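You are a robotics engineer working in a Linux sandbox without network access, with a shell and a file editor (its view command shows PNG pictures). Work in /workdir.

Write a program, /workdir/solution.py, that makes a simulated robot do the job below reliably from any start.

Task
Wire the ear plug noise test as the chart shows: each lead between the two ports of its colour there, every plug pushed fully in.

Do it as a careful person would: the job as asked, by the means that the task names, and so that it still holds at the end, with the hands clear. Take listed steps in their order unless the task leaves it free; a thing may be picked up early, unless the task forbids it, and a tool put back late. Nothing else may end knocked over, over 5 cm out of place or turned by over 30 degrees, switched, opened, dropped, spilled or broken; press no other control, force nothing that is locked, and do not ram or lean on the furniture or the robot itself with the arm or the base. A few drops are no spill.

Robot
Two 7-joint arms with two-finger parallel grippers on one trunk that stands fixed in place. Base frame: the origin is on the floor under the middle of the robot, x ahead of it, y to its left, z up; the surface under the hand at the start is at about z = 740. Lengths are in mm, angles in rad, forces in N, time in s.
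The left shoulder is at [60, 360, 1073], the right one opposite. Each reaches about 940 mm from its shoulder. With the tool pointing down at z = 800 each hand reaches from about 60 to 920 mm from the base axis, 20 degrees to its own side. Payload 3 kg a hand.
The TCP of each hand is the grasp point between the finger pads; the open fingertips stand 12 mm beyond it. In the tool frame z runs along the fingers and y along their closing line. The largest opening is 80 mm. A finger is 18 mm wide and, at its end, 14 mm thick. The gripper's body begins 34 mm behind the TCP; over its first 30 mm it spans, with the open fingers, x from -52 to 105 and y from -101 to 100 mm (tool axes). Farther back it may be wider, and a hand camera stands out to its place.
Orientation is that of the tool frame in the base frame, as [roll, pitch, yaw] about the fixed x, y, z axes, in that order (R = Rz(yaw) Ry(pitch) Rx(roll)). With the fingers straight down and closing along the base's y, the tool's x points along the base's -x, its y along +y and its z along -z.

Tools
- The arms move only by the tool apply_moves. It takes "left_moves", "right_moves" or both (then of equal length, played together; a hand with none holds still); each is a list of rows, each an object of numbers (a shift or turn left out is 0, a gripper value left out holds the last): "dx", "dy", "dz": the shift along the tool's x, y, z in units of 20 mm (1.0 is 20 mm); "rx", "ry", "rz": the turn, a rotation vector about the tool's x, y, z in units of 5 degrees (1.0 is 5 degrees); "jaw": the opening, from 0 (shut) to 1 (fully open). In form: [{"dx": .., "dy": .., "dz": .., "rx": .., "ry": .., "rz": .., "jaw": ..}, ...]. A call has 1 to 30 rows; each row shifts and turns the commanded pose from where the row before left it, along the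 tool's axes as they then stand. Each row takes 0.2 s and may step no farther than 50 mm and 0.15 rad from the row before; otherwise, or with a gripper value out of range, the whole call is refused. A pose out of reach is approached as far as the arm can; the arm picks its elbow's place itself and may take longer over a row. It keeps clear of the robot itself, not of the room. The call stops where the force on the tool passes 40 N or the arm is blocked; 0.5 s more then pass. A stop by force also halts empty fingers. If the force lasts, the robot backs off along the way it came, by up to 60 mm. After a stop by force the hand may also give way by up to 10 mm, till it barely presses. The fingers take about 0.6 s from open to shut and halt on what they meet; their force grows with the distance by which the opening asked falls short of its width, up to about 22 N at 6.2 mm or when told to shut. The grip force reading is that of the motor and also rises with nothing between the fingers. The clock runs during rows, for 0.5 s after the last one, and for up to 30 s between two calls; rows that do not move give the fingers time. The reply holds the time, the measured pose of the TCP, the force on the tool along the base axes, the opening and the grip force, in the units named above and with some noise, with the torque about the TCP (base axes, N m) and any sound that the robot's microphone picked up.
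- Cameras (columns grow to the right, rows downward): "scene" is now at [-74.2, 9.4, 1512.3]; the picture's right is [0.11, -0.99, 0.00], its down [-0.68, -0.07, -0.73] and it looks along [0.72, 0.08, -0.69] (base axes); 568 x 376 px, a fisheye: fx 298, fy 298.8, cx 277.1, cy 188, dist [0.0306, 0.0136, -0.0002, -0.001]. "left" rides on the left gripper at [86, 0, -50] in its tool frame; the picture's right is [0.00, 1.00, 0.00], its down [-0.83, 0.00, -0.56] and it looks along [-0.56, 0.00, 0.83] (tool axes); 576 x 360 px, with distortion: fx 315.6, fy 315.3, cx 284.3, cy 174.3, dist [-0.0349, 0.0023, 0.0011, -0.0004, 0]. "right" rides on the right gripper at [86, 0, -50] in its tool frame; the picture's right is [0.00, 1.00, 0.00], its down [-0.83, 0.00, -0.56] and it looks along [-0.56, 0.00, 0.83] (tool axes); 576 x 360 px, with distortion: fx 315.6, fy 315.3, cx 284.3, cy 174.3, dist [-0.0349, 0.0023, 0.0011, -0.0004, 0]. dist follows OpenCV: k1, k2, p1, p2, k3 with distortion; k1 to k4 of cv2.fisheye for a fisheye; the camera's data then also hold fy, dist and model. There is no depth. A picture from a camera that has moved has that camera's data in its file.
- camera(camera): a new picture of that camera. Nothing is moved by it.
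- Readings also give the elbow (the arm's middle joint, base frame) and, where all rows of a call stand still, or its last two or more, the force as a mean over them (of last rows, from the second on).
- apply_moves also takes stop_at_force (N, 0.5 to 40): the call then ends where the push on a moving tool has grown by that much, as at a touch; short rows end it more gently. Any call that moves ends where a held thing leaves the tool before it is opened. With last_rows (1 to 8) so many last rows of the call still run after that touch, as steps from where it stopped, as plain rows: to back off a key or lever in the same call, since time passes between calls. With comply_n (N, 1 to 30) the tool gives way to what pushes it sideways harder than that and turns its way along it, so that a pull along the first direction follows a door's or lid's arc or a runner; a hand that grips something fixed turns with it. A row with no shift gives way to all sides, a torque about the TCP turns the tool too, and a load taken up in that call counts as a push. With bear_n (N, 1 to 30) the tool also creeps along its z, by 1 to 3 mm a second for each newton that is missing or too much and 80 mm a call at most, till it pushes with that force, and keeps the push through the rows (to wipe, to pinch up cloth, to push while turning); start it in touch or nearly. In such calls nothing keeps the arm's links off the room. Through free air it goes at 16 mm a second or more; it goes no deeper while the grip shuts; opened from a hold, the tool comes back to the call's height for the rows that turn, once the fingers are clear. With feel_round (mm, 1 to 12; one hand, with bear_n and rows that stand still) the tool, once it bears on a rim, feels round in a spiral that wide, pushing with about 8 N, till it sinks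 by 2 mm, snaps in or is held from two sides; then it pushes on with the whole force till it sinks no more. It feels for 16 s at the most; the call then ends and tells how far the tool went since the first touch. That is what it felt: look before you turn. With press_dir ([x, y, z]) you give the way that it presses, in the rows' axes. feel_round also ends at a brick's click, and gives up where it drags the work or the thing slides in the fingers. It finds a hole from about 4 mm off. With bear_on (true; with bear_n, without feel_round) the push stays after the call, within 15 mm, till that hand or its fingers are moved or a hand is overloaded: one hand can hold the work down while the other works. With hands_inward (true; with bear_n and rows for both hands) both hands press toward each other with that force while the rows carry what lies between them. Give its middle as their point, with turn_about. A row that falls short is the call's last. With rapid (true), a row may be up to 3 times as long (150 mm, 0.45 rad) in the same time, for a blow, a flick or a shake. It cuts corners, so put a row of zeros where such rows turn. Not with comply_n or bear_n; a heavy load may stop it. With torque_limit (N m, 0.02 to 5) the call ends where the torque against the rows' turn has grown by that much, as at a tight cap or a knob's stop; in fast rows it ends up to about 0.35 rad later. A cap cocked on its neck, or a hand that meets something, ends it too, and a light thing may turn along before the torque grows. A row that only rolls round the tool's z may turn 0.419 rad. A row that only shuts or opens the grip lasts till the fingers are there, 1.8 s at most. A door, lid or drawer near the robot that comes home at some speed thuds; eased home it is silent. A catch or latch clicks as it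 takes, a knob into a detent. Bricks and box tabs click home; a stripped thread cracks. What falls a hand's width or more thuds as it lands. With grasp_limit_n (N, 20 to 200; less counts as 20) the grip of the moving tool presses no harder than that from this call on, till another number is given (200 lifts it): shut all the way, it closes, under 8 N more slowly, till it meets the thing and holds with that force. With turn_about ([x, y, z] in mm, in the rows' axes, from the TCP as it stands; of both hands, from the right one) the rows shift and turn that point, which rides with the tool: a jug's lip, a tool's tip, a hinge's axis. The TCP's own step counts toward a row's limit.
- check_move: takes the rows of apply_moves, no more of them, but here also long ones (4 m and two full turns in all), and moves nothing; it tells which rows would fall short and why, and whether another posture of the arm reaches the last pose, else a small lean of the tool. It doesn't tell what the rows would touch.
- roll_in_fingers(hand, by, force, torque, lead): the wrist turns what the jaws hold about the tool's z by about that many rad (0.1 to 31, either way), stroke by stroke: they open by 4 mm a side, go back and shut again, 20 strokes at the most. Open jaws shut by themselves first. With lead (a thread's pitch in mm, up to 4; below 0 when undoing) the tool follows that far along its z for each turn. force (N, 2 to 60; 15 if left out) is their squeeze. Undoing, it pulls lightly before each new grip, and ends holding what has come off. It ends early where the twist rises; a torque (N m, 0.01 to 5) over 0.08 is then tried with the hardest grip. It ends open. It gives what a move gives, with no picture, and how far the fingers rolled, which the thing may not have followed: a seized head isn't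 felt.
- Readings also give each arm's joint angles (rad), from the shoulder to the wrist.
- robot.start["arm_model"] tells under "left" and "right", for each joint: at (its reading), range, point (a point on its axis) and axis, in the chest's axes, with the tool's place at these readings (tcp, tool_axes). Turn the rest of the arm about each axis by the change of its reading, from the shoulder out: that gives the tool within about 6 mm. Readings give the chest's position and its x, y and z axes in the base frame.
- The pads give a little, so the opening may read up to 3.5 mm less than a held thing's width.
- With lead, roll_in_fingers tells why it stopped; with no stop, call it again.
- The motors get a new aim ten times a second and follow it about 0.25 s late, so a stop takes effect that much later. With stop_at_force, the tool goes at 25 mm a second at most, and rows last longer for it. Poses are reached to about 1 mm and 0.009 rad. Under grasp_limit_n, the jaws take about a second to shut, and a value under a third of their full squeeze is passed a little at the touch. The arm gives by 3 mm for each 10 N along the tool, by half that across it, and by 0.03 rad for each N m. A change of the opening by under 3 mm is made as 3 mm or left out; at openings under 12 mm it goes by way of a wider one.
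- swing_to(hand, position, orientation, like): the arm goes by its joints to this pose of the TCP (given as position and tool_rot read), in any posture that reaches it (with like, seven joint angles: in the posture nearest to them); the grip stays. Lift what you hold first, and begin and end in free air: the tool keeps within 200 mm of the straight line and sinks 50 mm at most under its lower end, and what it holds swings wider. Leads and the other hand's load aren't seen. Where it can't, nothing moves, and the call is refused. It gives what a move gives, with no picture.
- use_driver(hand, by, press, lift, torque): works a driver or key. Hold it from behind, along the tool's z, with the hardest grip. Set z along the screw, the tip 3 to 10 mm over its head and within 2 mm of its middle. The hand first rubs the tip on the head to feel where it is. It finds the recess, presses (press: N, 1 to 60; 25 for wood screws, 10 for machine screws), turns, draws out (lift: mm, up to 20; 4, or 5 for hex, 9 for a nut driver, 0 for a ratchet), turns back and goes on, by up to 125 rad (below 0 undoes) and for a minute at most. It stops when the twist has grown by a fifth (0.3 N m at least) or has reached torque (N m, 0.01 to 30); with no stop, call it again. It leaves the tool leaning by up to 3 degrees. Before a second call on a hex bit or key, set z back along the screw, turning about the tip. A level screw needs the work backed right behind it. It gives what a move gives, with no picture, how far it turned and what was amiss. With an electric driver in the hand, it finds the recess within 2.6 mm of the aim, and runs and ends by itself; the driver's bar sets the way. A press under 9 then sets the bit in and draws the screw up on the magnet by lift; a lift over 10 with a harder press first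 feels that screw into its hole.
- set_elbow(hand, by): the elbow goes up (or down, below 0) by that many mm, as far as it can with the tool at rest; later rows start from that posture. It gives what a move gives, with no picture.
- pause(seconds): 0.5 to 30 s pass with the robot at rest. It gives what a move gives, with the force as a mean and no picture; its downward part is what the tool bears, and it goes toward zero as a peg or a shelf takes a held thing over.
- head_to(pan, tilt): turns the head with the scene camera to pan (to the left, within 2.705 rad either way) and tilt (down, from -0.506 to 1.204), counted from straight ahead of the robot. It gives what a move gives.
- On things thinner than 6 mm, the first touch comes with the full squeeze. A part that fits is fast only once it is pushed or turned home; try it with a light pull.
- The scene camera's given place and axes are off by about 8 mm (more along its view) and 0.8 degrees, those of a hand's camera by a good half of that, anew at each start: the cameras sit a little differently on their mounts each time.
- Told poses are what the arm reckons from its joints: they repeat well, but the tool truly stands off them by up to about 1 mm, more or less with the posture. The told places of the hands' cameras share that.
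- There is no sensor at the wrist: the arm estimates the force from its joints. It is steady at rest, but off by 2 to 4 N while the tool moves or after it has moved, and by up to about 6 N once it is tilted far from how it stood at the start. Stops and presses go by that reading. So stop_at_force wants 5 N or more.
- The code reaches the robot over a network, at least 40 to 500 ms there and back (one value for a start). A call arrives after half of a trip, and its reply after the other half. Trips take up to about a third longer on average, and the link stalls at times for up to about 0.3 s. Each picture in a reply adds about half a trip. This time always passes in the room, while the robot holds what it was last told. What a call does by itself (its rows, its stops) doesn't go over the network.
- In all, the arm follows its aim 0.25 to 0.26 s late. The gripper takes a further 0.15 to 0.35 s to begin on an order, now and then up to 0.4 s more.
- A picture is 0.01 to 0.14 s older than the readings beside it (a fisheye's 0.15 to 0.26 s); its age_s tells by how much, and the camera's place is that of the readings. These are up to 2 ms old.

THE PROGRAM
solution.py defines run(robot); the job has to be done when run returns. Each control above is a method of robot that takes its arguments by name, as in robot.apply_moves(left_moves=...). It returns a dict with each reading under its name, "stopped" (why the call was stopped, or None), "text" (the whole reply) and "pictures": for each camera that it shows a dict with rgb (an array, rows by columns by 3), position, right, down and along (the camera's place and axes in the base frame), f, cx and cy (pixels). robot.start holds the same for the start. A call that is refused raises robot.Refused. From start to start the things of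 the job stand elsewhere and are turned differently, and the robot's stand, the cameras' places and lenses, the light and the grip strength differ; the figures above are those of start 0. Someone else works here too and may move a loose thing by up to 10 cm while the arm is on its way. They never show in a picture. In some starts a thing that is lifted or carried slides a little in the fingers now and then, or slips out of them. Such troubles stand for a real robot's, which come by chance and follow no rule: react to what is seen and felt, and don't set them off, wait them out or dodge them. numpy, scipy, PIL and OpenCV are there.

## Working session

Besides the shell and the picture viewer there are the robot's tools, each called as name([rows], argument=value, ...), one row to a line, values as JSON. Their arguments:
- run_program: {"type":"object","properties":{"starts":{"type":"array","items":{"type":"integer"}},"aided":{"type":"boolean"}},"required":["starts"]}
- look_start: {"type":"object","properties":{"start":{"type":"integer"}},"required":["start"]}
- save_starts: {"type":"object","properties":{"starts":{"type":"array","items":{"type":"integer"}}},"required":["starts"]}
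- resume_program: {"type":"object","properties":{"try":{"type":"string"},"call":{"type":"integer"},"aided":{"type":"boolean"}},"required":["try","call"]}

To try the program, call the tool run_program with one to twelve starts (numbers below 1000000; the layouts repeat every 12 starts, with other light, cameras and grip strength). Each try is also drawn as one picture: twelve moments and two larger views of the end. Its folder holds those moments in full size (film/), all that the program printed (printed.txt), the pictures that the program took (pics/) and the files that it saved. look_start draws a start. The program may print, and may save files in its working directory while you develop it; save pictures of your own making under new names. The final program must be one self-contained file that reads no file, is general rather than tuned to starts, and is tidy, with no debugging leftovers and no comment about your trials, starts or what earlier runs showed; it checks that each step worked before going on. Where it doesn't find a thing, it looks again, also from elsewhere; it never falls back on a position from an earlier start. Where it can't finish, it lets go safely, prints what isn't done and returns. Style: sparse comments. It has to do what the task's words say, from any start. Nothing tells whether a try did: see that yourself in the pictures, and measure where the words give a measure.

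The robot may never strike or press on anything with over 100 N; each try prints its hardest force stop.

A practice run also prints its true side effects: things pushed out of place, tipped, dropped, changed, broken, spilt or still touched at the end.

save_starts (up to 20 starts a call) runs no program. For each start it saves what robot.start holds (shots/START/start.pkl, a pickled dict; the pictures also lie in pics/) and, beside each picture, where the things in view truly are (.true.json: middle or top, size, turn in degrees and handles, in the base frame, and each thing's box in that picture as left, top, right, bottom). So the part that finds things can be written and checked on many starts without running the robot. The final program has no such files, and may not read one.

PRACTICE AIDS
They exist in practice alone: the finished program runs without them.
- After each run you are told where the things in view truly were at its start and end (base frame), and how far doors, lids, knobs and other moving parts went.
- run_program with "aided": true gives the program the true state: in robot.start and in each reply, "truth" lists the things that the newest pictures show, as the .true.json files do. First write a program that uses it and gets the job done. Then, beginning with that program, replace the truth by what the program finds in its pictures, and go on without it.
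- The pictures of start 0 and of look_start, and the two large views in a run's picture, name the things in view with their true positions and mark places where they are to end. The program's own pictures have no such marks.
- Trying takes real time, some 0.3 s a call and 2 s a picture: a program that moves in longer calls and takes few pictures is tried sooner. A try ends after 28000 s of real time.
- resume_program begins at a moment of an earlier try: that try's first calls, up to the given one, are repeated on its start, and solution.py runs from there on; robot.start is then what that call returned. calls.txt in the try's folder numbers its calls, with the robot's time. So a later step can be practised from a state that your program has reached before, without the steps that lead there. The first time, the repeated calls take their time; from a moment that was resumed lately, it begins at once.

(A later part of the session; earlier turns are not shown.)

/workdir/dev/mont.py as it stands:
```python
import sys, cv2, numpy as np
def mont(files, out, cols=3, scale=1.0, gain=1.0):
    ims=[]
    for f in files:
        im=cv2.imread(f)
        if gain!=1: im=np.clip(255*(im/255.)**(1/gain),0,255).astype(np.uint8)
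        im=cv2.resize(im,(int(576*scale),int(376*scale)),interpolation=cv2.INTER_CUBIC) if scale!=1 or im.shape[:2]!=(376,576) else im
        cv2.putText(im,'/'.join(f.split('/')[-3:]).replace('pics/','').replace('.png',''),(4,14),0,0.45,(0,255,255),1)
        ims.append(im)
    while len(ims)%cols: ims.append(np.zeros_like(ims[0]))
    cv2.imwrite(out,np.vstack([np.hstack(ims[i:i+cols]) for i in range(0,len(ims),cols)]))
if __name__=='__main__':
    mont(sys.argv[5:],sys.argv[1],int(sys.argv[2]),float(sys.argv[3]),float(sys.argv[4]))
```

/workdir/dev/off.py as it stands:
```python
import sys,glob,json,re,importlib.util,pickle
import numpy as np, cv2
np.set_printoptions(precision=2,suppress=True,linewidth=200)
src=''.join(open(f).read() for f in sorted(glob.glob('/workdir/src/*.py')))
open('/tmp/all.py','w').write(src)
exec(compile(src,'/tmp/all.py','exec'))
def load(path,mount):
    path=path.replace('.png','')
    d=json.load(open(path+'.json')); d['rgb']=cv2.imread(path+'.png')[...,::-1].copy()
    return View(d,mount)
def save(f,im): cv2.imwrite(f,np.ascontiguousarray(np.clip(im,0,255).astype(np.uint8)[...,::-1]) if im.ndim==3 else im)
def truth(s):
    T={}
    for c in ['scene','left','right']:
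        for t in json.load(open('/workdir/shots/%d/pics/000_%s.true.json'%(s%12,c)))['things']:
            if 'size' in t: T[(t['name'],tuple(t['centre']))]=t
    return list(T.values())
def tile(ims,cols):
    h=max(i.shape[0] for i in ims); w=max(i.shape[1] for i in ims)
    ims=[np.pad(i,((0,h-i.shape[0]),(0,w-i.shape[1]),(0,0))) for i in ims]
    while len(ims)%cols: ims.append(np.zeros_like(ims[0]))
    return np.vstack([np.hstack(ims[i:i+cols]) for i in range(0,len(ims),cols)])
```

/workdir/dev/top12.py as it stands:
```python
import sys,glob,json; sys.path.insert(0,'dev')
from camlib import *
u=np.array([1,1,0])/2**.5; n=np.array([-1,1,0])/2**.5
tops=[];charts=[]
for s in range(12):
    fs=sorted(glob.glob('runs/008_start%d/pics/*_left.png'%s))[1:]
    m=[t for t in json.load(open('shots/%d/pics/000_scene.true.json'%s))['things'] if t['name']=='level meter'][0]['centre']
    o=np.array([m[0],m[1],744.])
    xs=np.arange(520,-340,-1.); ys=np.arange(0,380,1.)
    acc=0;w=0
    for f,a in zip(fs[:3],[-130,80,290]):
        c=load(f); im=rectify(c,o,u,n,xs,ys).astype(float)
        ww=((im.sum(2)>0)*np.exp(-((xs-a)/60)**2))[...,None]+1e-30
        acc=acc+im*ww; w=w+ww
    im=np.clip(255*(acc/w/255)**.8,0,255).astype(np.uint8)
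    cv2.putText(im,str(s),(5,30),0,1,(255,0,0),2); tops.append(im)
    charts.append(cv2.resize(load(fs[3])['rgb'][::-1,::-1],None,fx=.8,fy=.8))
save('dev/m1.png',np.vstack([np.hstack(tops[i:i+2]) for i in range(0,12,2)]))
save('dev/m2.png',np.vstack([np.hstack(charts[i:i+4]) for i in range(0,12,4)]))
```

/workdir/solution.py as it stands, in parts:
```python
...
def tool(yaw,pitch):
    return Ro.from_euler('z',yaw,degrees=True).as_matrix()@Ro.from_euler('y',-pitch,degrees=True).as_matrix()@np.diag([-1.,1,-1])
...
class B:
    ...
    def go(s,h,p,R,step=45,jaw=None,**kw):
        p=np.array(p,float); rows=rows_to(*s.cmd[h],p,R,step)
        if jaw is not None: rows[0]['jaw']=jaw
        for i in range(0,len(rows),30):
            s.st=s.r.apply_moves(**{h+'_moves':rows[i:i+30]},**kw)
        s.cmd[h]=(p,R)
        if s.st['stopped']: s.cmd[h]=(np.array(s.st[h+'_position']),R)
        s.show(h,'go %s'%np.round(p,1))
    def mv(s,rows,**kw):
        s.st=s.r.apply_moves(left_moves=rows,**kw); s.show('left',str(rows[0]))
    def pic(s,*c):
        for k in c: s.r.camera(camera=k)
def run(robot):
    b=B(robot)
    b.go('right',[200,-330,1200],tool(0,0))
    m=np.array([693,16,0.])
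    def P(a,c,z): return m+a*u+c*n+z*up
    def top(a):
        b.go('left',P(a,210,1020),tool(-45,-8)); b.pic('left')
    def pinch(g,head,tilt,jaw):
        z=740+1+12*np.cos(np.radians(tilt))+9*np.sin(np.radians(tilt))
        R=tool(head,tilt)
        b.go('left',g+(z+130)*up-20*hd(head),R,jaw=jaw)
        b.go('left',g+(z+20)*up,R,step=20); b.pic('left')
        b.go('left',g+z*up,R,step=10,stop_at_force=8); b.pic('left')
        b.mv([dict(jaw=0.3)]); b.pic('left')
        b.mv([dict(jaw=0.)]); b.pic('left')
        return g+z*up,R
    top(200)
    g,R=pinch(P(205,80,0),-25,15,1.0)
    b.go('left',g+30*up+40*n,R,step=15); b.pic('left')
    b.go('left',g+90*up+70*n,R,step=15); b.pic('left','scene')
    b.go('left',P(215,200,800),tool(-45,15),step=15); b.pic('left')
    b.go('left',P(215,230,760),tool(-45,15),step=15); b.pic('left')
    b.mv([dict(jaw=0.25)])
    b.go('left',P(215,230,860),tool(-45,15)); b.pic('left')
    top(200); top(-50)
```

View /workdir/dev/m1.png

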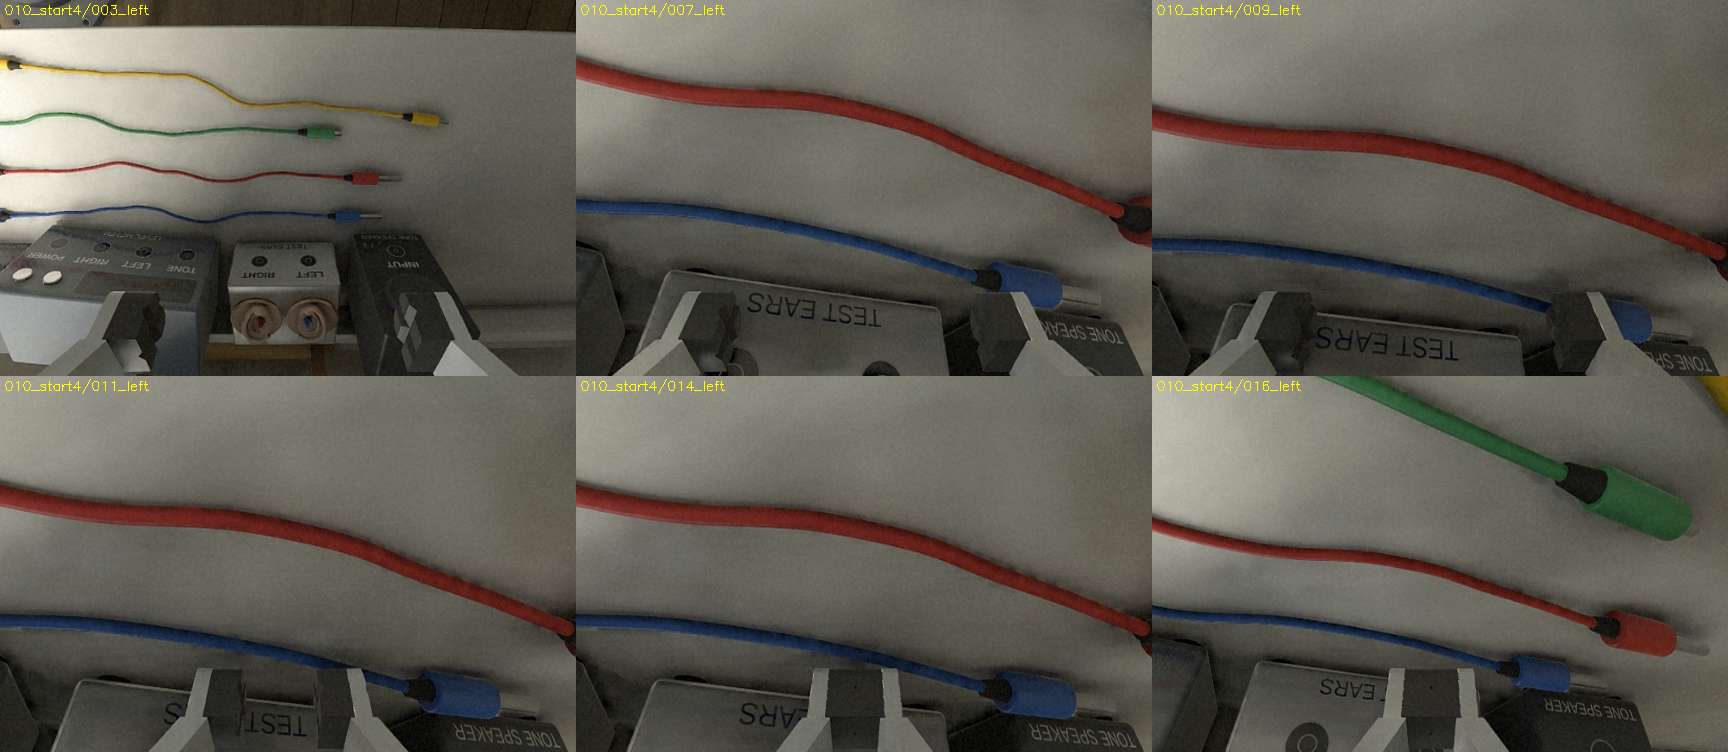

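```bash
cd /workdir; python3 - <<'EOF'
s=open('solution.py').read()
s=s.replace("g,R=pinch(P(205,80,0),-25,15,1.0)","g,R=pinch(P(180,79,0),-63,15,1.0)")
s=s.replace("""    b.go('left',P(215,200,800),tool(-45,15),step=15); b.pic('left')
    b.go('left',P(215,230,760),tool(-45,15),step=15); b.pic('left')
    b.mv([dict(jaw=0.25)])
    b.go('left',P(215,230,860),tool(-45,15)); b.pic('left')
""","""    b.go('left',P(180,160,830),tool(-135,0),step=15); b.pic('left','scene')
    b.go('left',P(180,160,758),tool(-135,0),step=15); b.pic('left')
    b.mv([dict(jaw=0.25)])
    b.go('left',P(180,160,860),tool(-135,0)); b.pic('left')
""")
open('solution.py','w').write(s)
EOF
```

```text
(no output)
```

run_program(starts=[4])

```text
start 4: the program ran to its end; ended at 28 s after 29 calls; force stops 0; side effects: none; picture: runs/011_start4/film.png
truly, at the start (base frame, mm): yellow lead middle [621.0, 268.0, 743.0]; yellow plug middle [804.0, 410.0, 746.0], turned -49.0 degrees; yellow plug middle [438.0, 125.0, 746.0], turned 123.0 degrees; blue lead middle [673.0, 108.0, 743.0]; blue plug middle [842.0, 278.0, 747.0], turned 135.0 degrees; blue plug middle [506.0, -64.0, 747.0], turned -44.0 degrees; red lead middle [645.0, 159.0, 743.0]; red plug middle [817.0, 326.0, 747.0], turned 132.0 degrees; red plug middle [473.0, -9.0, 747.0], turned -42.0 degrees; green lead middle [566.0, 159.0, 743.0]; green plug middle [733.0, 317.0, 746.0], turned -46.0 degrees; green plug middle [398.0, 2.0, 746.0], turned 133.0 degrees; battery pack middle [579.0, -126.0, 784.0], turned -135.0 degrees; level meter middle [693.0, 16.0, 799.0], turned -141.0 degrees
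truly, at the end (base frame, mm): yellow lead middle [621.0, 268.0, 743.0]; yellow plug middle [804.0, 410.0, 746.0], turned -49.0 degrees; yellow plug middle [438.0, 125.0, 746.0], turned 123.0 degrees; blue lead middle [673.0, 108.0, 743.0]; blue plug middle [842.0, 278.0, 747.0], turned 135.0 degrees; blue plug middle [506.0, -64.0, 747.0], turned -44.0 degrees; red lead middle [645.0, 159.0, 743.0]; red plug middle [817.0, 326.0, 747.0], turned 133.0 degrees; red plug middle [473.0, -9.0, 747.0], turned -43.0 degrees; green lead middle [566.0, 159.0, 743.0]; green plug middle [733.0, 316.0, 746.0], turned 93.0 degrees; green plug middle [399.0, 2.0, 746.0], turned 125.0 degrees; level meter middle [693.0, 16.0, 799.0], turned -141.0 degrees; battery pack middle [579.0, -126.0, 784.0], turned -135.0 degrees; test ear block middle [844.0, 151.0, 787.0], turned -134.0 degrees; wiring chart middle [883.0, 10.0, 934.0], turned -134.0 degrees
go [ 200. -330. 1200.] right 2.4 [200.2, -329.7, 1199.9] [3.138, 0.002, -3.14] F [0.3, 2.4, -2.0] op 80.0 0.1 None {}
go [ 685.9  305.9 1020. ] left 4.2 [686.3, 305.5, 1020.9] [-3.14, -0.14, 2.356] F [-1.0, -0.6, 1.7] op 80.0 0.1 None {}
go [755.3 217.  884.9] left 5.6 [755.0, 216.6, 885.6] [3.14, 0.258, 2.044] F [0.0, 0.4, 1.2] op 80.0 0.1 None {}
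go [764.4 199.1 774.9] left 7.4 [765.3, 198.7, 775.6] [3.139, 0.26, 2.045] F [-0.3, 0.6, 0.9] op 80.0 0.0 None {}
go [764.4 199.1 754.9] left 9.0 [764.6, 198.2, 762.2] [3.138, 0.262, 2.045] F [0.3, 0.6, 0.5] op 80.0 0.0 stopped in row 2 (left hand): the force on the tool changed by as much as was asked; the commanded pose now lies on the row's line, as far along as the tool got {'stopped in row 2 (left hand)': "the force on the tool changed by as much as was asked; the commanded pose now lies on the row's line, as far along as the tool got"}
{'jaw': 0.3} left 10.4 [764.6, 198.2, 762.1] [3.138, 0.262, 2.045] F [0.1, -0.5, -0.2] op 23.6 0.1 None {}
{'jaw': 0.0} left 11.8 [764.6, 198.2, 762.2] [3.138, 0.262, 2.045] F [0.1, -0.5, -0.4] op 0.0 23.7 None {}
go [736.1 227.4 784.9] left 13.5 [736.5, 228.5, 784.9] [3.139, 0.264, 2.046] F [1.0, 0.3, 0.0] op 0.0 23.2 None {}
go [714.9 248.6 844.9] left 15.2 [714.7, 249.2, 844.4] [3.139, 0.262, 2.046] F [-0.4, 0.2, 0.5] op 0.0 23.7 None {}
go [707.1 256.4 830. ] left 18.0 [707.1, 256.9, 829.8] [3.138, 0.002, 0.782] F [1.0, 0.9, -0.2] op 0.0 23.4 None {}
go [707.1 256.4 758. ] left 19.8 [707.8, 256.6, 758.6] [3.136, 0.002, 0.785] F [0.6, 1.5, 0.7] op 0.0 23.4 None {}
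{'jaw': 0.25} left 21.1 [707.5, 257.1, 757.7] [3.141, 0.0, 0.787] F [0.3, 0.7, 0.5] op 20.0 0.1 None {}
go [707.1 256.4 860. ] left 22.4 [707.1, 256.7, 859.9] [3.141, 0.0, 0.787] F [-0.1, 1.2, 0.7] op 20.0 0.0 None {}
go [ 685.9  305.9 1020. ] left 25.5 [685.9, 306.5, 1019.9] [3.138, -0.138, 2.358] F [1.2, 0.7, -1.1] op 20.0 0.1 None {}
go [ 509.2  129.1 1020. ] left 28.1 [509.0, 129.5, 1020.0] [-3.142, -0.14, 2.356] F [-0.2, 0.2, 0.8] op 20.0 0.2 None {}
```

```bash
cd /workdir; python3 dev/mont.py dev/m1.png 3 1.0 1.2 $(ls runs/011_start4/pics/*_left.png | sed -n 3,14p)
```

```text
(no output)
```

View /workdir/dev/m1.png

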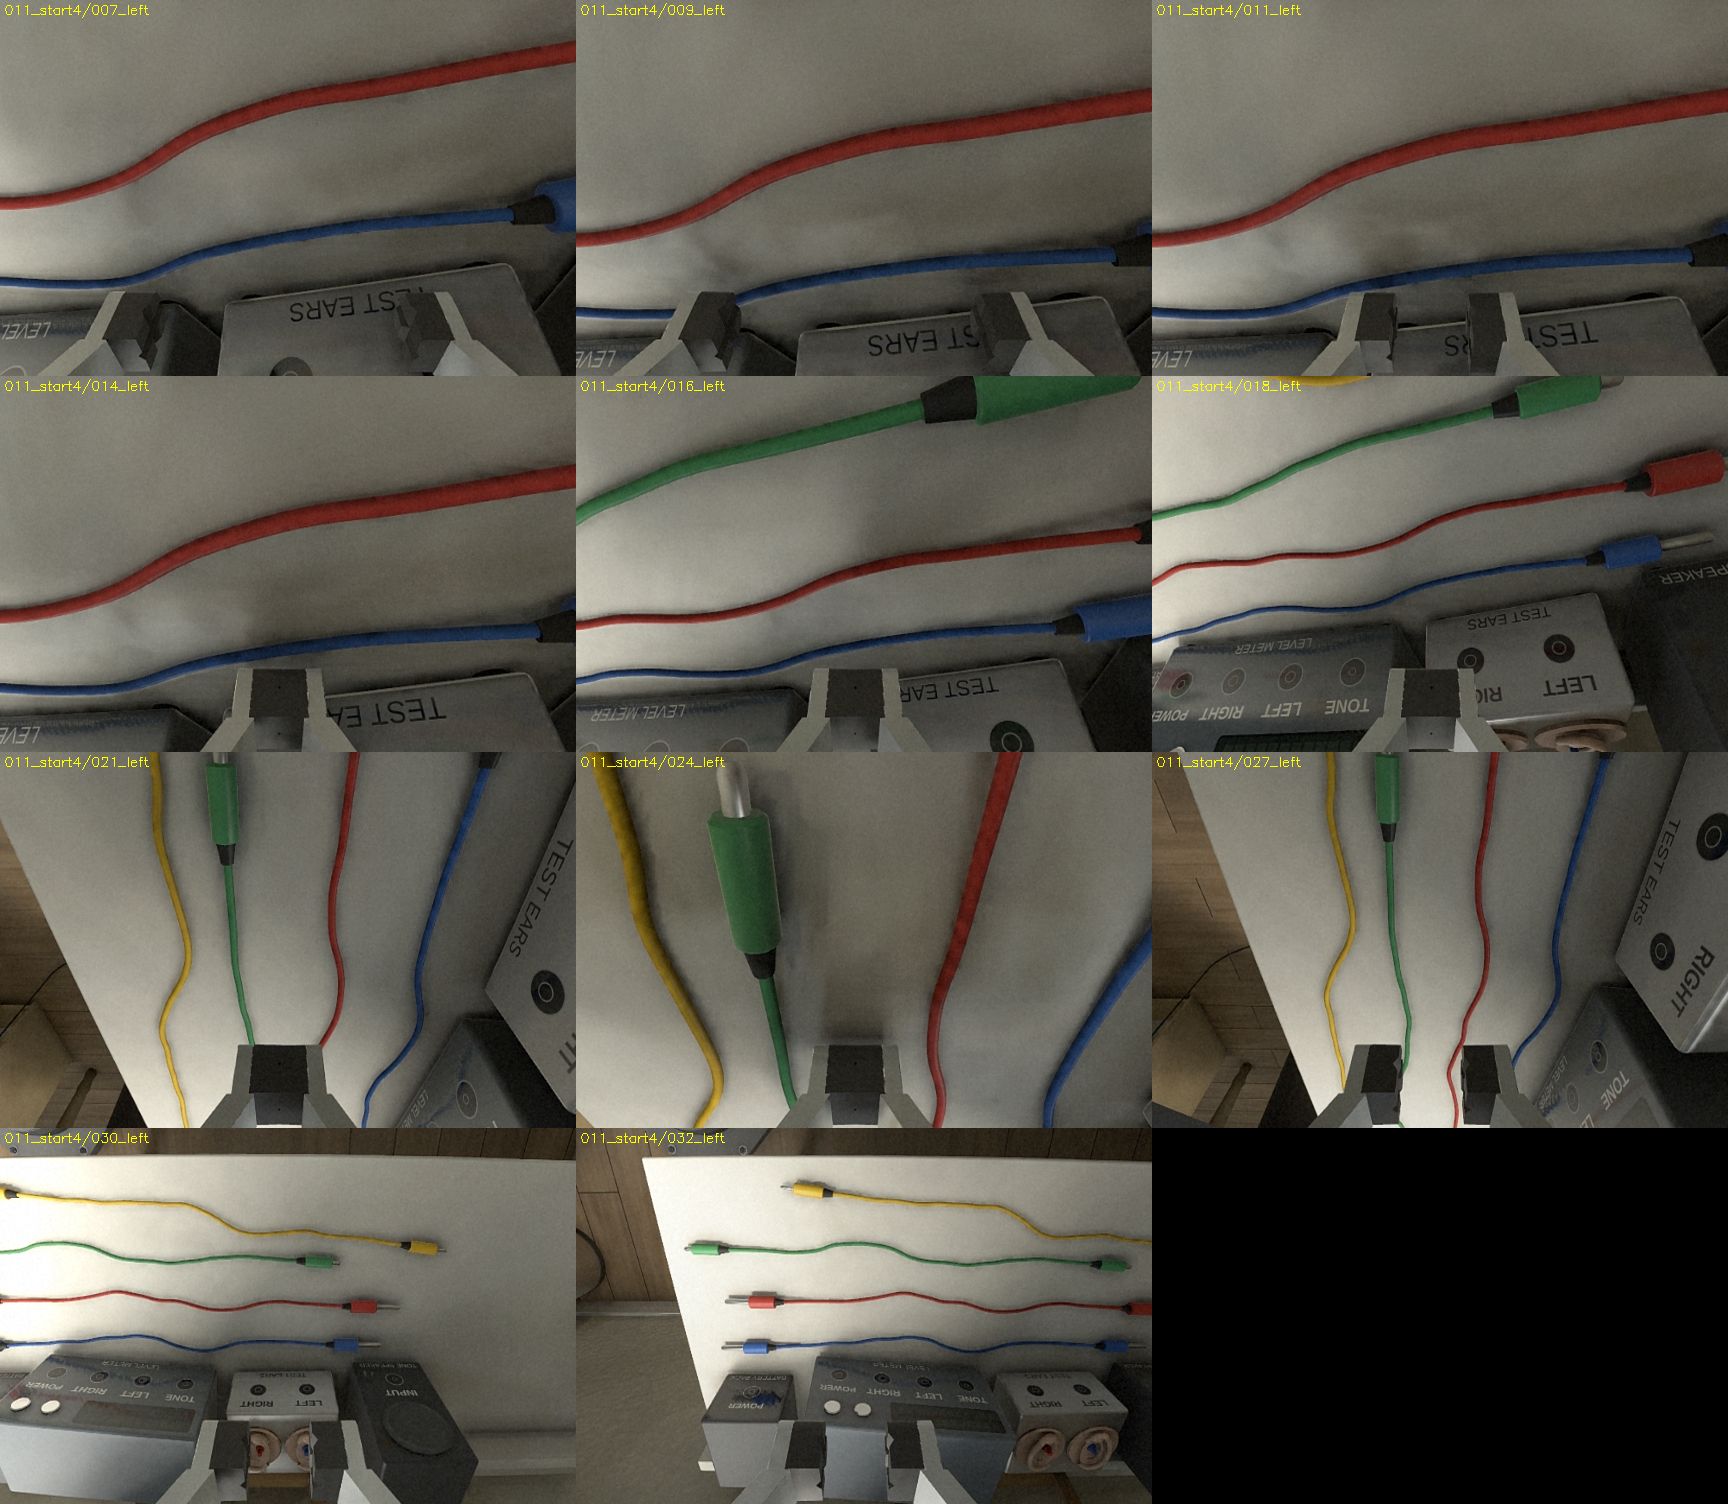

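```bash
cd /workdir; sed -i 's/g,R=pinch(P(180,79,0),-63,15,1.0)/g,R=pinch(P(180,79,0),-65,23,1.0)/' solution.py
```

```text
(no output)
```

run_program(starts=[4])

```text
start 4: the program ran to its end; ended at 34 s after 29 calls; force stops 0; side effects: none; picture: runs/012_start4/film.png
truly, at the start (base frame, mm): yellow lead middle [621.0, 268.0, 743.0]; yellow plug middle [804.0, 410.0, 746.0], turned -49.0 degrees; yellow plug middle [438.0, 125.0, 746.0], turned 123.0 degrees; blue lead middle [673.0, 108.0, 743.0]; blue plug middle [842.0, 278.0, 747.0], turned 135.0 degrees; blue plug middle [506.0, -64.0, 747.0], turned -44.0 degrees; red lead middle [645.0, 159.0, 743.0]; red plug middle [817.0, 326.0, 747.0], turned 132.0 degrees; red plug middle [473.0, -9.0, 747.0], turned -42.0 degrees; green lead middle [566.0, 159.0, 743.0]; green plug middle [733.0, 317.0, 746.0], turned -46.0 degrees; green plug middle [398.0, 2.0, 746.0], turned 133.0 degrees; battery pack middle [579.0, -126.0, 784.0], turned -135.0 degrees; level meter middle [693.0, 16.0, 799.0], turned -141.0 degrees
truly, at the end (base frame, mm): yellow lead middle [621.0, 268.0, 743.0]; yellow plug middle [804.0, 410.0, 746.0], turned -49.0 degrees; yellow plug middle [438.0, 125.0, 746.0], turned 123.0 degrees; blue lead middle [643.0, 159.0, 746.0]; blue plug middle [811.0, 322.0, 748.0], turned 126.0 degrees; blue plug middle [538.0, -51.0, 748.0], turned -26.0 degrees; red lead middle [642.0, 161.0, 743.0]; red plug middle [800.0, 341.0, 747.0], turned -39.0 degrees; red plug middle [472.0, -8.0, 747.0], turned 134.0 degrees; green lead middle [566.0, 159.0, 743.0]; green plug middle [734.0, 316.0, 746.0], turned 113.0 degrees; green plug middle [399.0, 2.0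, 746.0], turned 113.0 degrees; level meter middle [693.0, 16.0, 799.0], turned -141.0 degrees; battery pack middle [579.0, -126.0, 784.0], turned -135.0 degrees; test ear block middle [844.0, 151.0, 787.0], turned -134.0 degrees; wiring chart middle [883.0, 10.0, 934.0], turned -134.0 degrees
go [ 200. -330. 1200.] right 2.4 [200.2, -329.7, 1199.9] [3.138, 0.002, -3.14] F [0.3, 2.4, -2.0] op 80.0 0.1 None {}
go [ 685.9  305.9 1020. ] left 4.2 [686.3, 305.5, 1020.9] [-3.14, -0.14, 2.356] F [-1.0, -0.6, 1.7] op 80.0 0.1 None {}
go [756.  217.3 885.6] left 6.6 [756.5, 216.3, 885.6] [-3.14, 0.403, 2.009] F [0.2, 0.8, -0.3] op 80.0 0.1 None {}
go [764.4 199.1 775.6] left 8.3 [764.2, 197.8, 775.8] [-3.14, 0.403, 2.009] F [-1.0, 0.1, 0.9] op 80.0 0.0 None {}
go [764.4 199.1 755.6] left 10.6 [765.2, 199.2, 755.7] [-3.14, 0.403, 2.009] F [-0.9, 0.9, 0.5] op 80.0 0.0 None {}
{'jaw': 0.3} left 12.1 [764.7, 198.5, 755.7] [-3.14, 0.403, 2.009] F [-0.5, 0.5, 0.4] op 23.6 0.4 None {}
{'jaw': 0.0} left 17.6 [764.6, 198.6, 755.9] [-3.14, 0.403, 2.007] F [-0.4, 0.8, 0.3] op 2.4 30.2 None {}
go [736.1 227.4 785.6] left 19.1 [736.4, 226.7, 786.2] [-3.14, 0.403, 2.009] F [0.3, 0.4, 0.8] op 2.4 29.8 None {}
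go [714.9 248.6 845.6] left 20.8 [715.1, 248.4, 845.7] [-3.14, 0.403, 2.009] F [0.4, 0.4, -0.6] op 2.4 30.3 None {}
go [707.1 256.4 830. ] left 23.6 [707.6, 256.0, 830.1] [-3.138, -0.002, 0.789] F [0.4, 1.1, 0.9] op 2.4 30.0 None {}
go [707.1 256.4 758. ] left 25.4 [708.4, 255.8, 758.4] [-3.142, 0.0, 0.791] F [2.1, 0.0, 0.9] op 2.4 29.6 None {}
{'jaw': 0.25} left 26.4 [707.7, 255.6, 758.2] [-3.142, 0.0, 0.791] F [0.8, 0.7, 0.3] op 20.4 0.1 None {}
go [707.1 256.4 860. ] left 27.6 [707.1, 256.1, 859.6] [-3.142, -0.002, 0.791] F [-0.5, 0.3, 0.0] op 20.4 0.1 None {}
go [ 685.9  305.9 1020. ] left 30.8 [686.0, 305.8, 1020.1] [3.142, -0.138, 2.358] F [0.4, 0.8, -1.3] op 20.4 0.0 None {}
go [ 509.2  129.1 1020. ] left 33.4 [510.1, 128.8, 1020.0] [-3.139, -0.136, 2.358] F [0.8, 0.8, 0.7] op 20.4 0.0 None {}
```

```bash
cd /workdir; python3 dev/mont.py dev/m1.png 3 0.9 1.2 $(ls runs/012_start4/pics/*_left.png | sed -n 3,14p)
```

```text
(no output)
```

View /workdir/dev/m1.png

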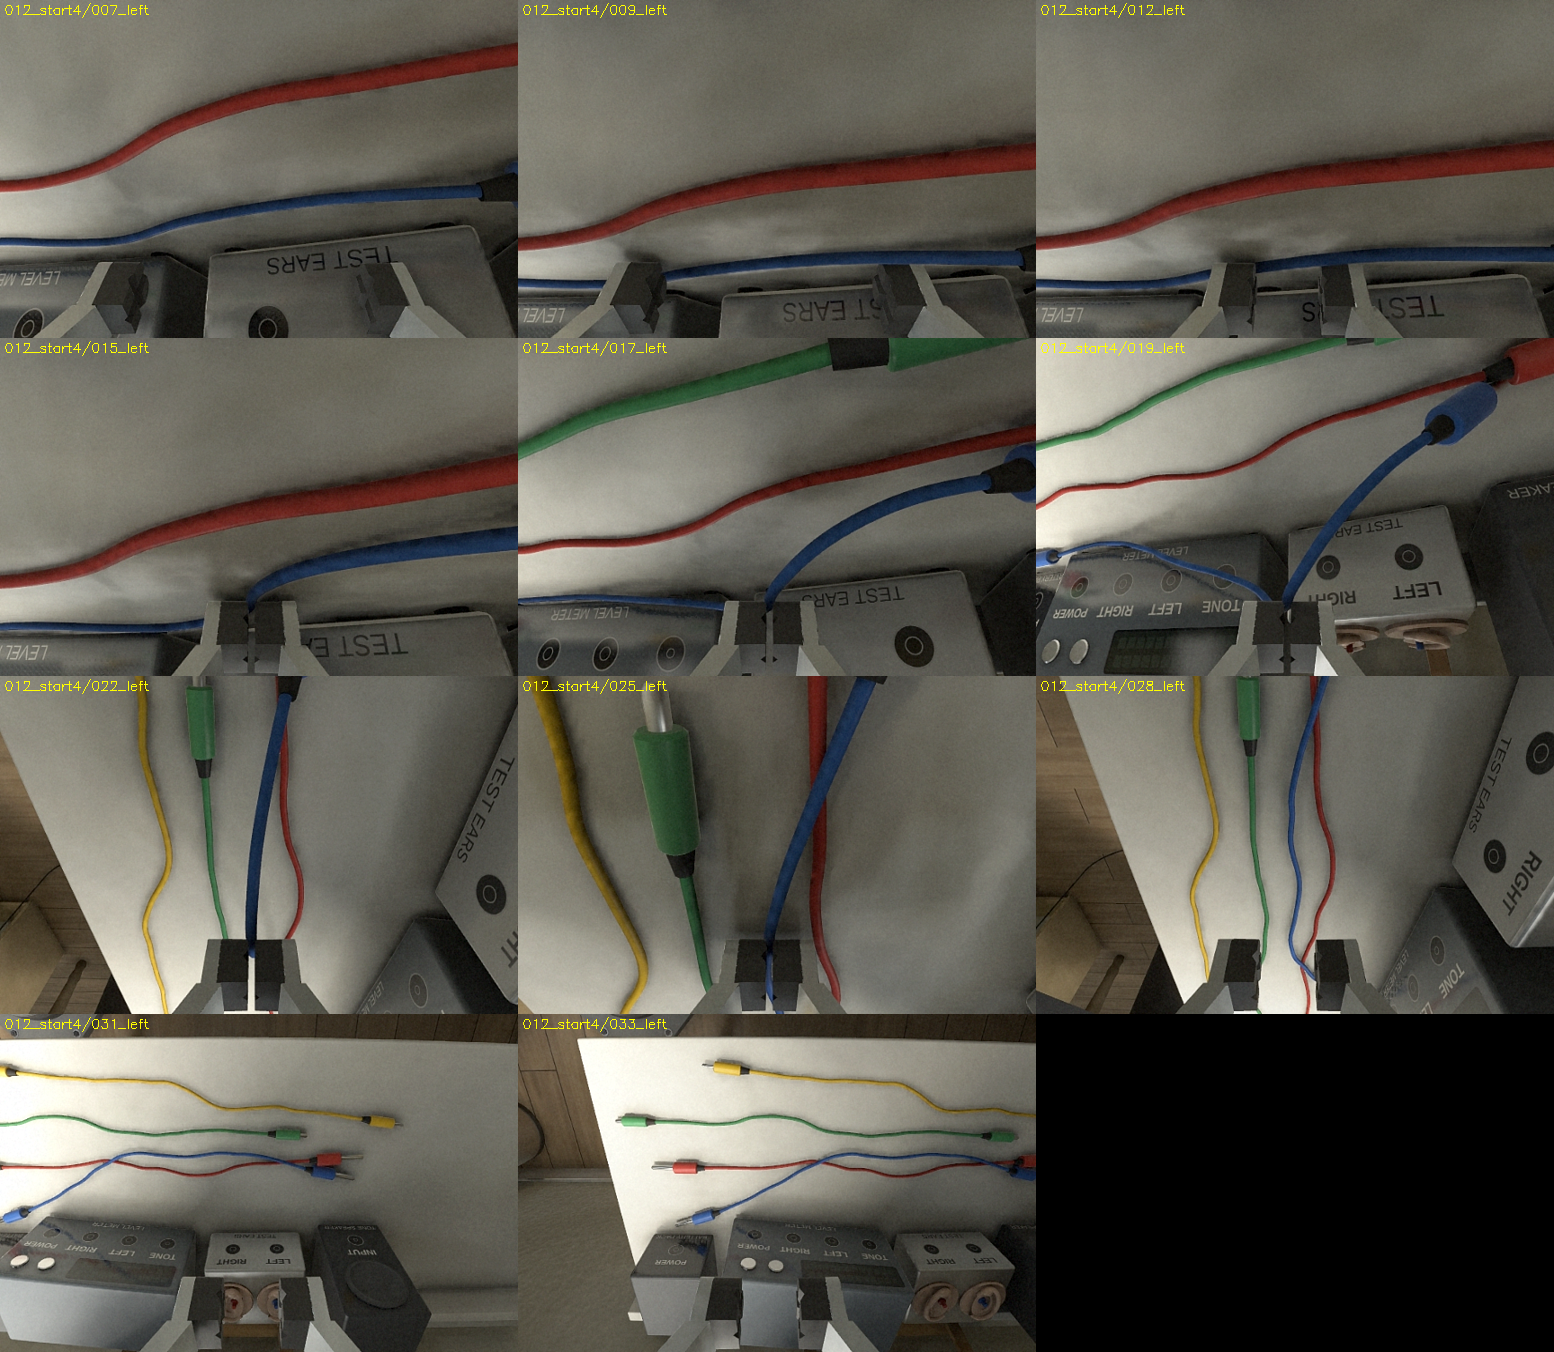

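```bash
cd /workdir; python3 dev/top12.py; python3 dev/mont.py dev/m1.png 4 0.75 1.0 runs/008_start{0,1,2,3,4,5,6,7,8,9,10,11}/pics/005_scene.png
```

```text
[ WARN:0@0.044] global loadsave.cpp:275 findDecoder imread_('runs/008_start4/pics/005_scene.png'): can't open/read file: check file path/integrity
Traceback (most recent call last):
  File "/workdir/dev/mont.py", line 13, in <module>
    mont(sys.argv[5:],sys.argv[1],int(sys.argv[2]),float(sys.argv[3]),float(sys.argv[4]))
    ~~~~^^^^^^^^^^^^^^^^^^^^^^^^^^^^^^^^^^^^^^^^^^^^^^^^^^^^^^^^^^^^^^^^^^^^^^^^^^^^^^^^^
  File "/workdir/dev/mont.py", line 7, in mont
    im=cv2.resize(im,(int(576*scale),int(376*scale)),interpolation=cv2.INTER_CUBIC) if scale!=1 or im.shape[:2]!=(376,576) else im
       ~~~~~~~~~~^^^^^^^^^^^^^^^^^^^^^^^^^^^^^^^^^^^^^^^^^^^^^^^^^^^^^^^^^^^^^^^^^^
cv2.error: OpenCV(4.12.0) /io/opencv/modules/imgproc/src/resize.cpp:4208: error: (-215:Assertion failed) !ssize.empty() in function 'resize'
```

View /workdir/dev/m2.png

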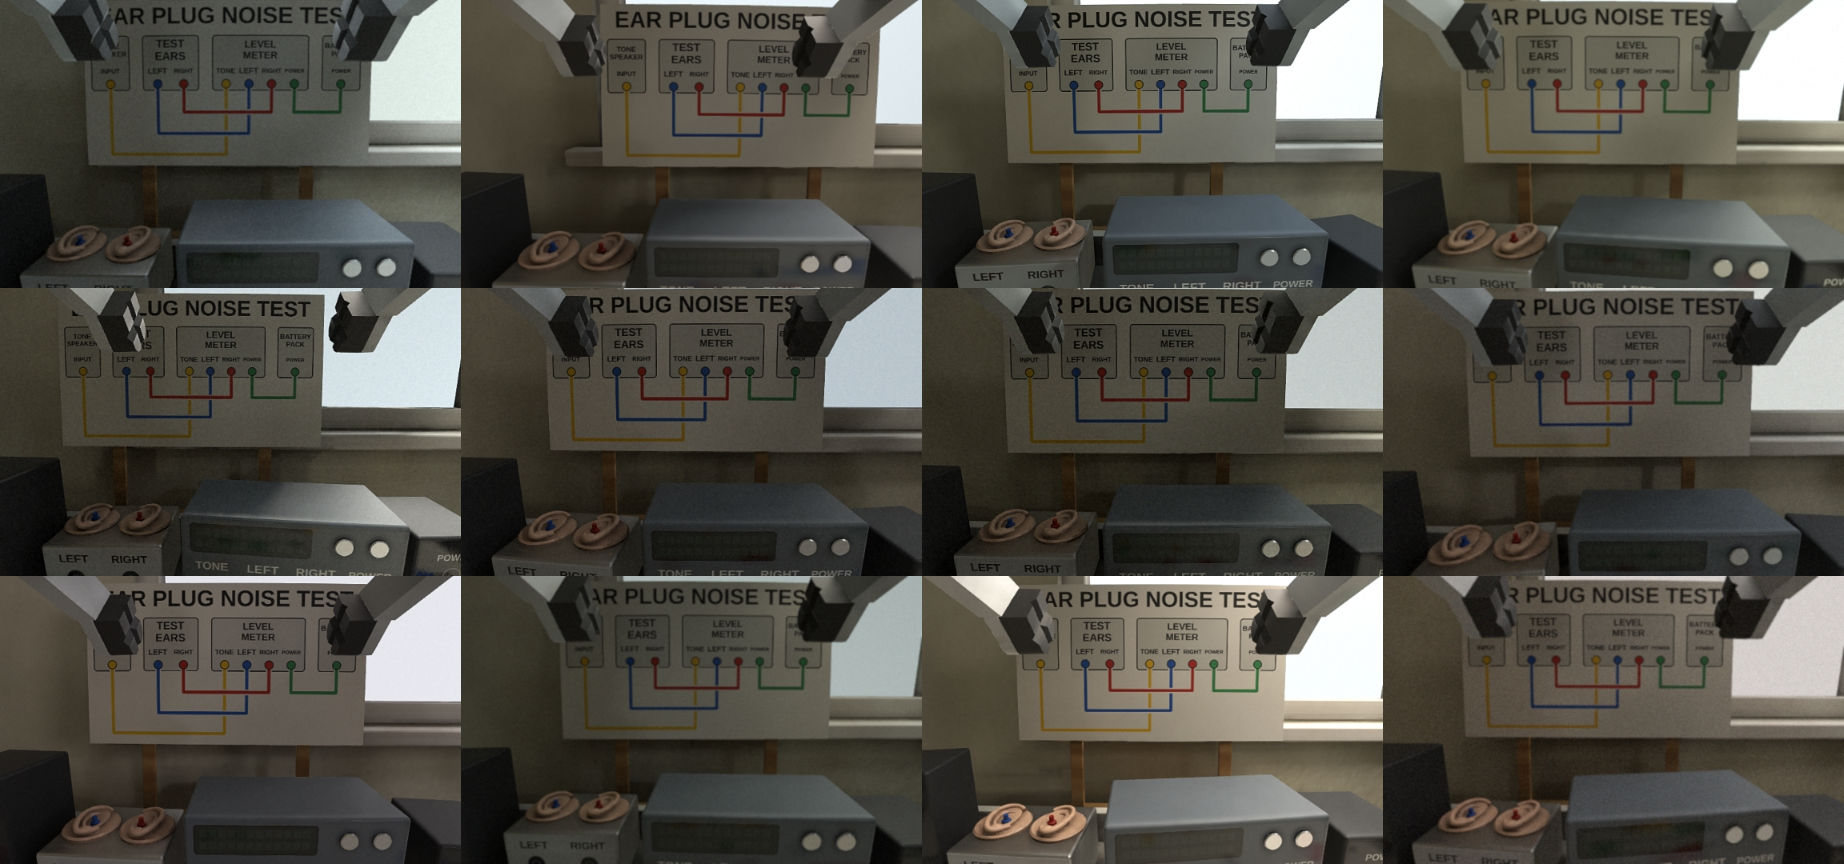

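View /workdir/dev/m1.png

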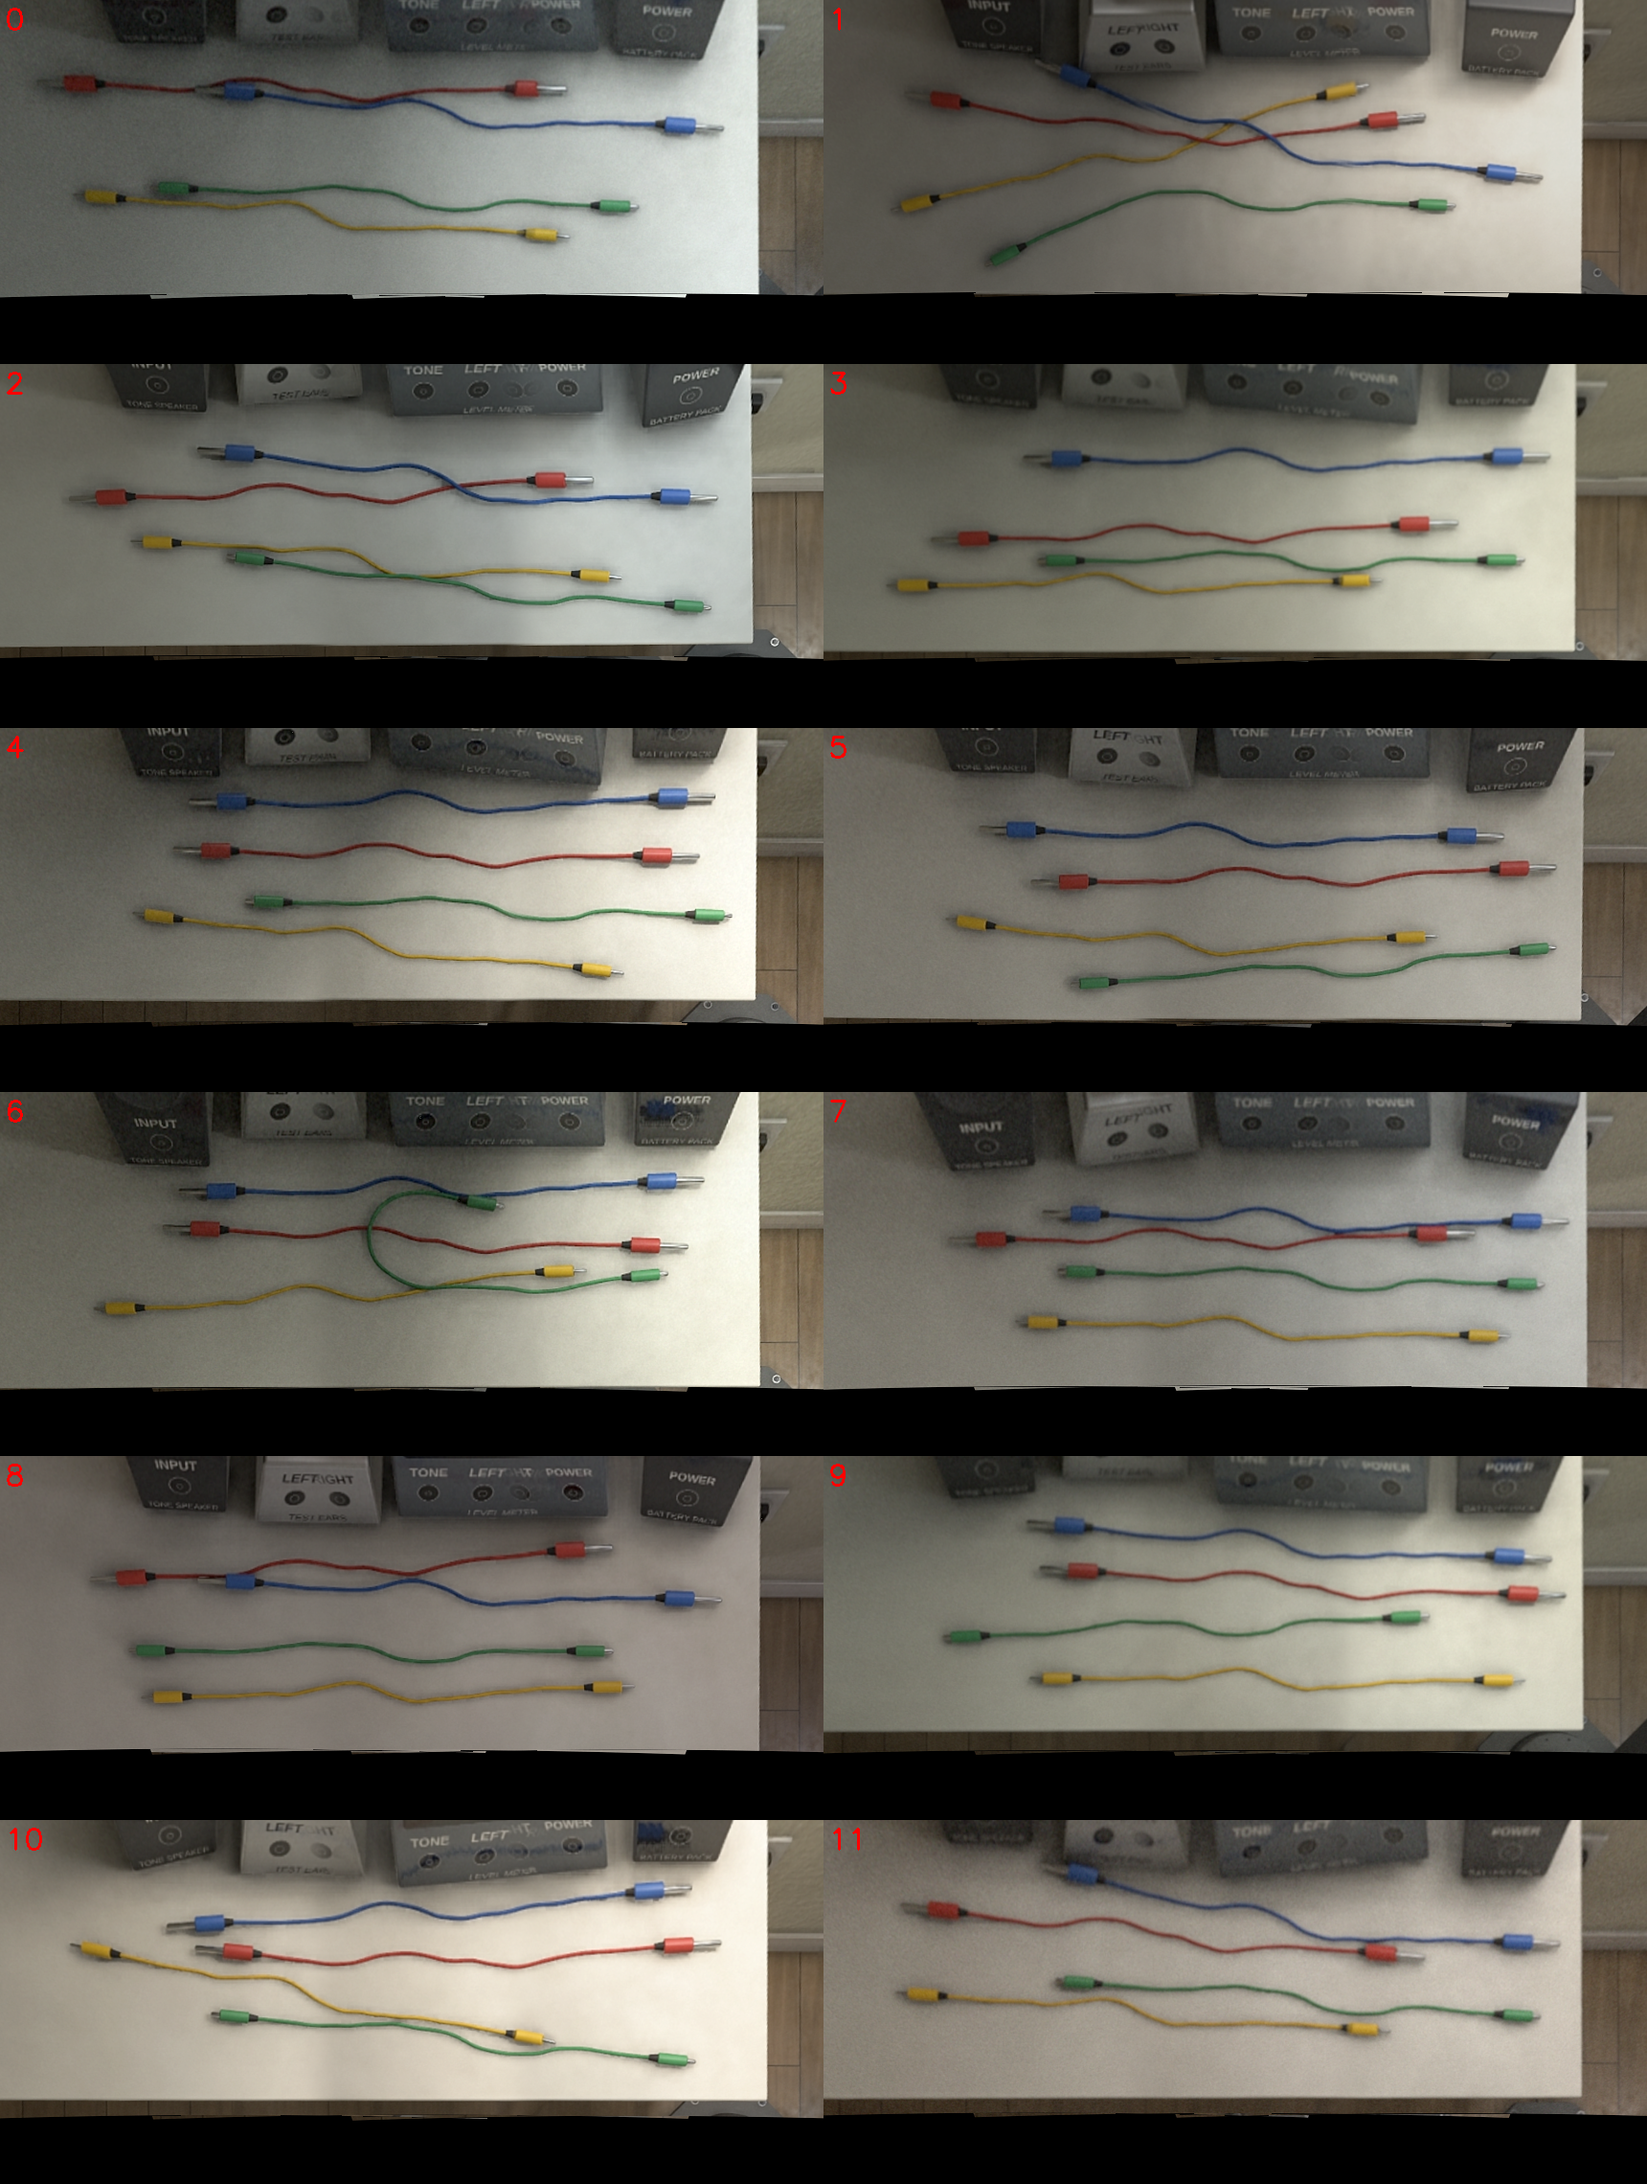

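```bash
cd /workdir; cat > dev/t2.py <<'EOF'
exec(open('/workdir/dev/off.py').read())
H=[]
for s in range(12):
    fs=sorted(glob.glob('runs/008_start%d/pics/*_left.png'%s))[1:]
    h=np.zeros((300,300))
    for k in [0,1,2]:
        v=load(fs[k],np.zeros(6))
        im=cv2.GaussianBlur(v.rgb,(0,0),0.8)[:270]+4
        L=np.log(im); grey=np.median((L-L.mean(2,keepdims=True)).reshape(-1,3)[L.mean(2).ravel()>np.median(L.mean(2))],0)
        L=L-grey
        a=(L[...,0]-L[...,1])*.866; b=(L[...,0]+L[...,1])/2-L[...,2]
        h+=np.histogram2d(-b.ravel(),a.ravel(),300,[[-1.5,1.5],[-1.5,1.5]])[0]
    im=np.dstack([np.log1p(h)*60]*3); 
    for r in (20,40,60): cv2.circle(im,(150,150),r,(255,0,0),1)
    H.append(im); print(s,np.round(grey,2))
save('dev/m1.png',tile(H,4))
EOF
python3 dev/t2.py; python3 dev/mont.py dev/m2.png 4 0.75 1.0 $(for s in 0 1 2 3 4 5 6 7 8 9 10 11; do ls runs/008_start$s/pics/*_scene.png | tail -1; done)
```

```text
0 [-0.01  0.03 -0.03]
1 [ 0.06  0.02 -0.08]
2 [ 0.01  0.03 -0.04]
3 [ 0.05  0.04 -0.09]
4 [ 0.05  0.03 -0.08]
5 [ 0.05  0.02 -0.07]
6 [ 0.05  0.04 -0.09]
7 [ 0.05  0.02 -0.07]
8 [ 0.07  0.   -0.07]
9 [ 0.05  0.04 -0.09]
10 [ 0.07  0.02 -0.09]
11 [ 0.07  0.01 -0.09]
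```

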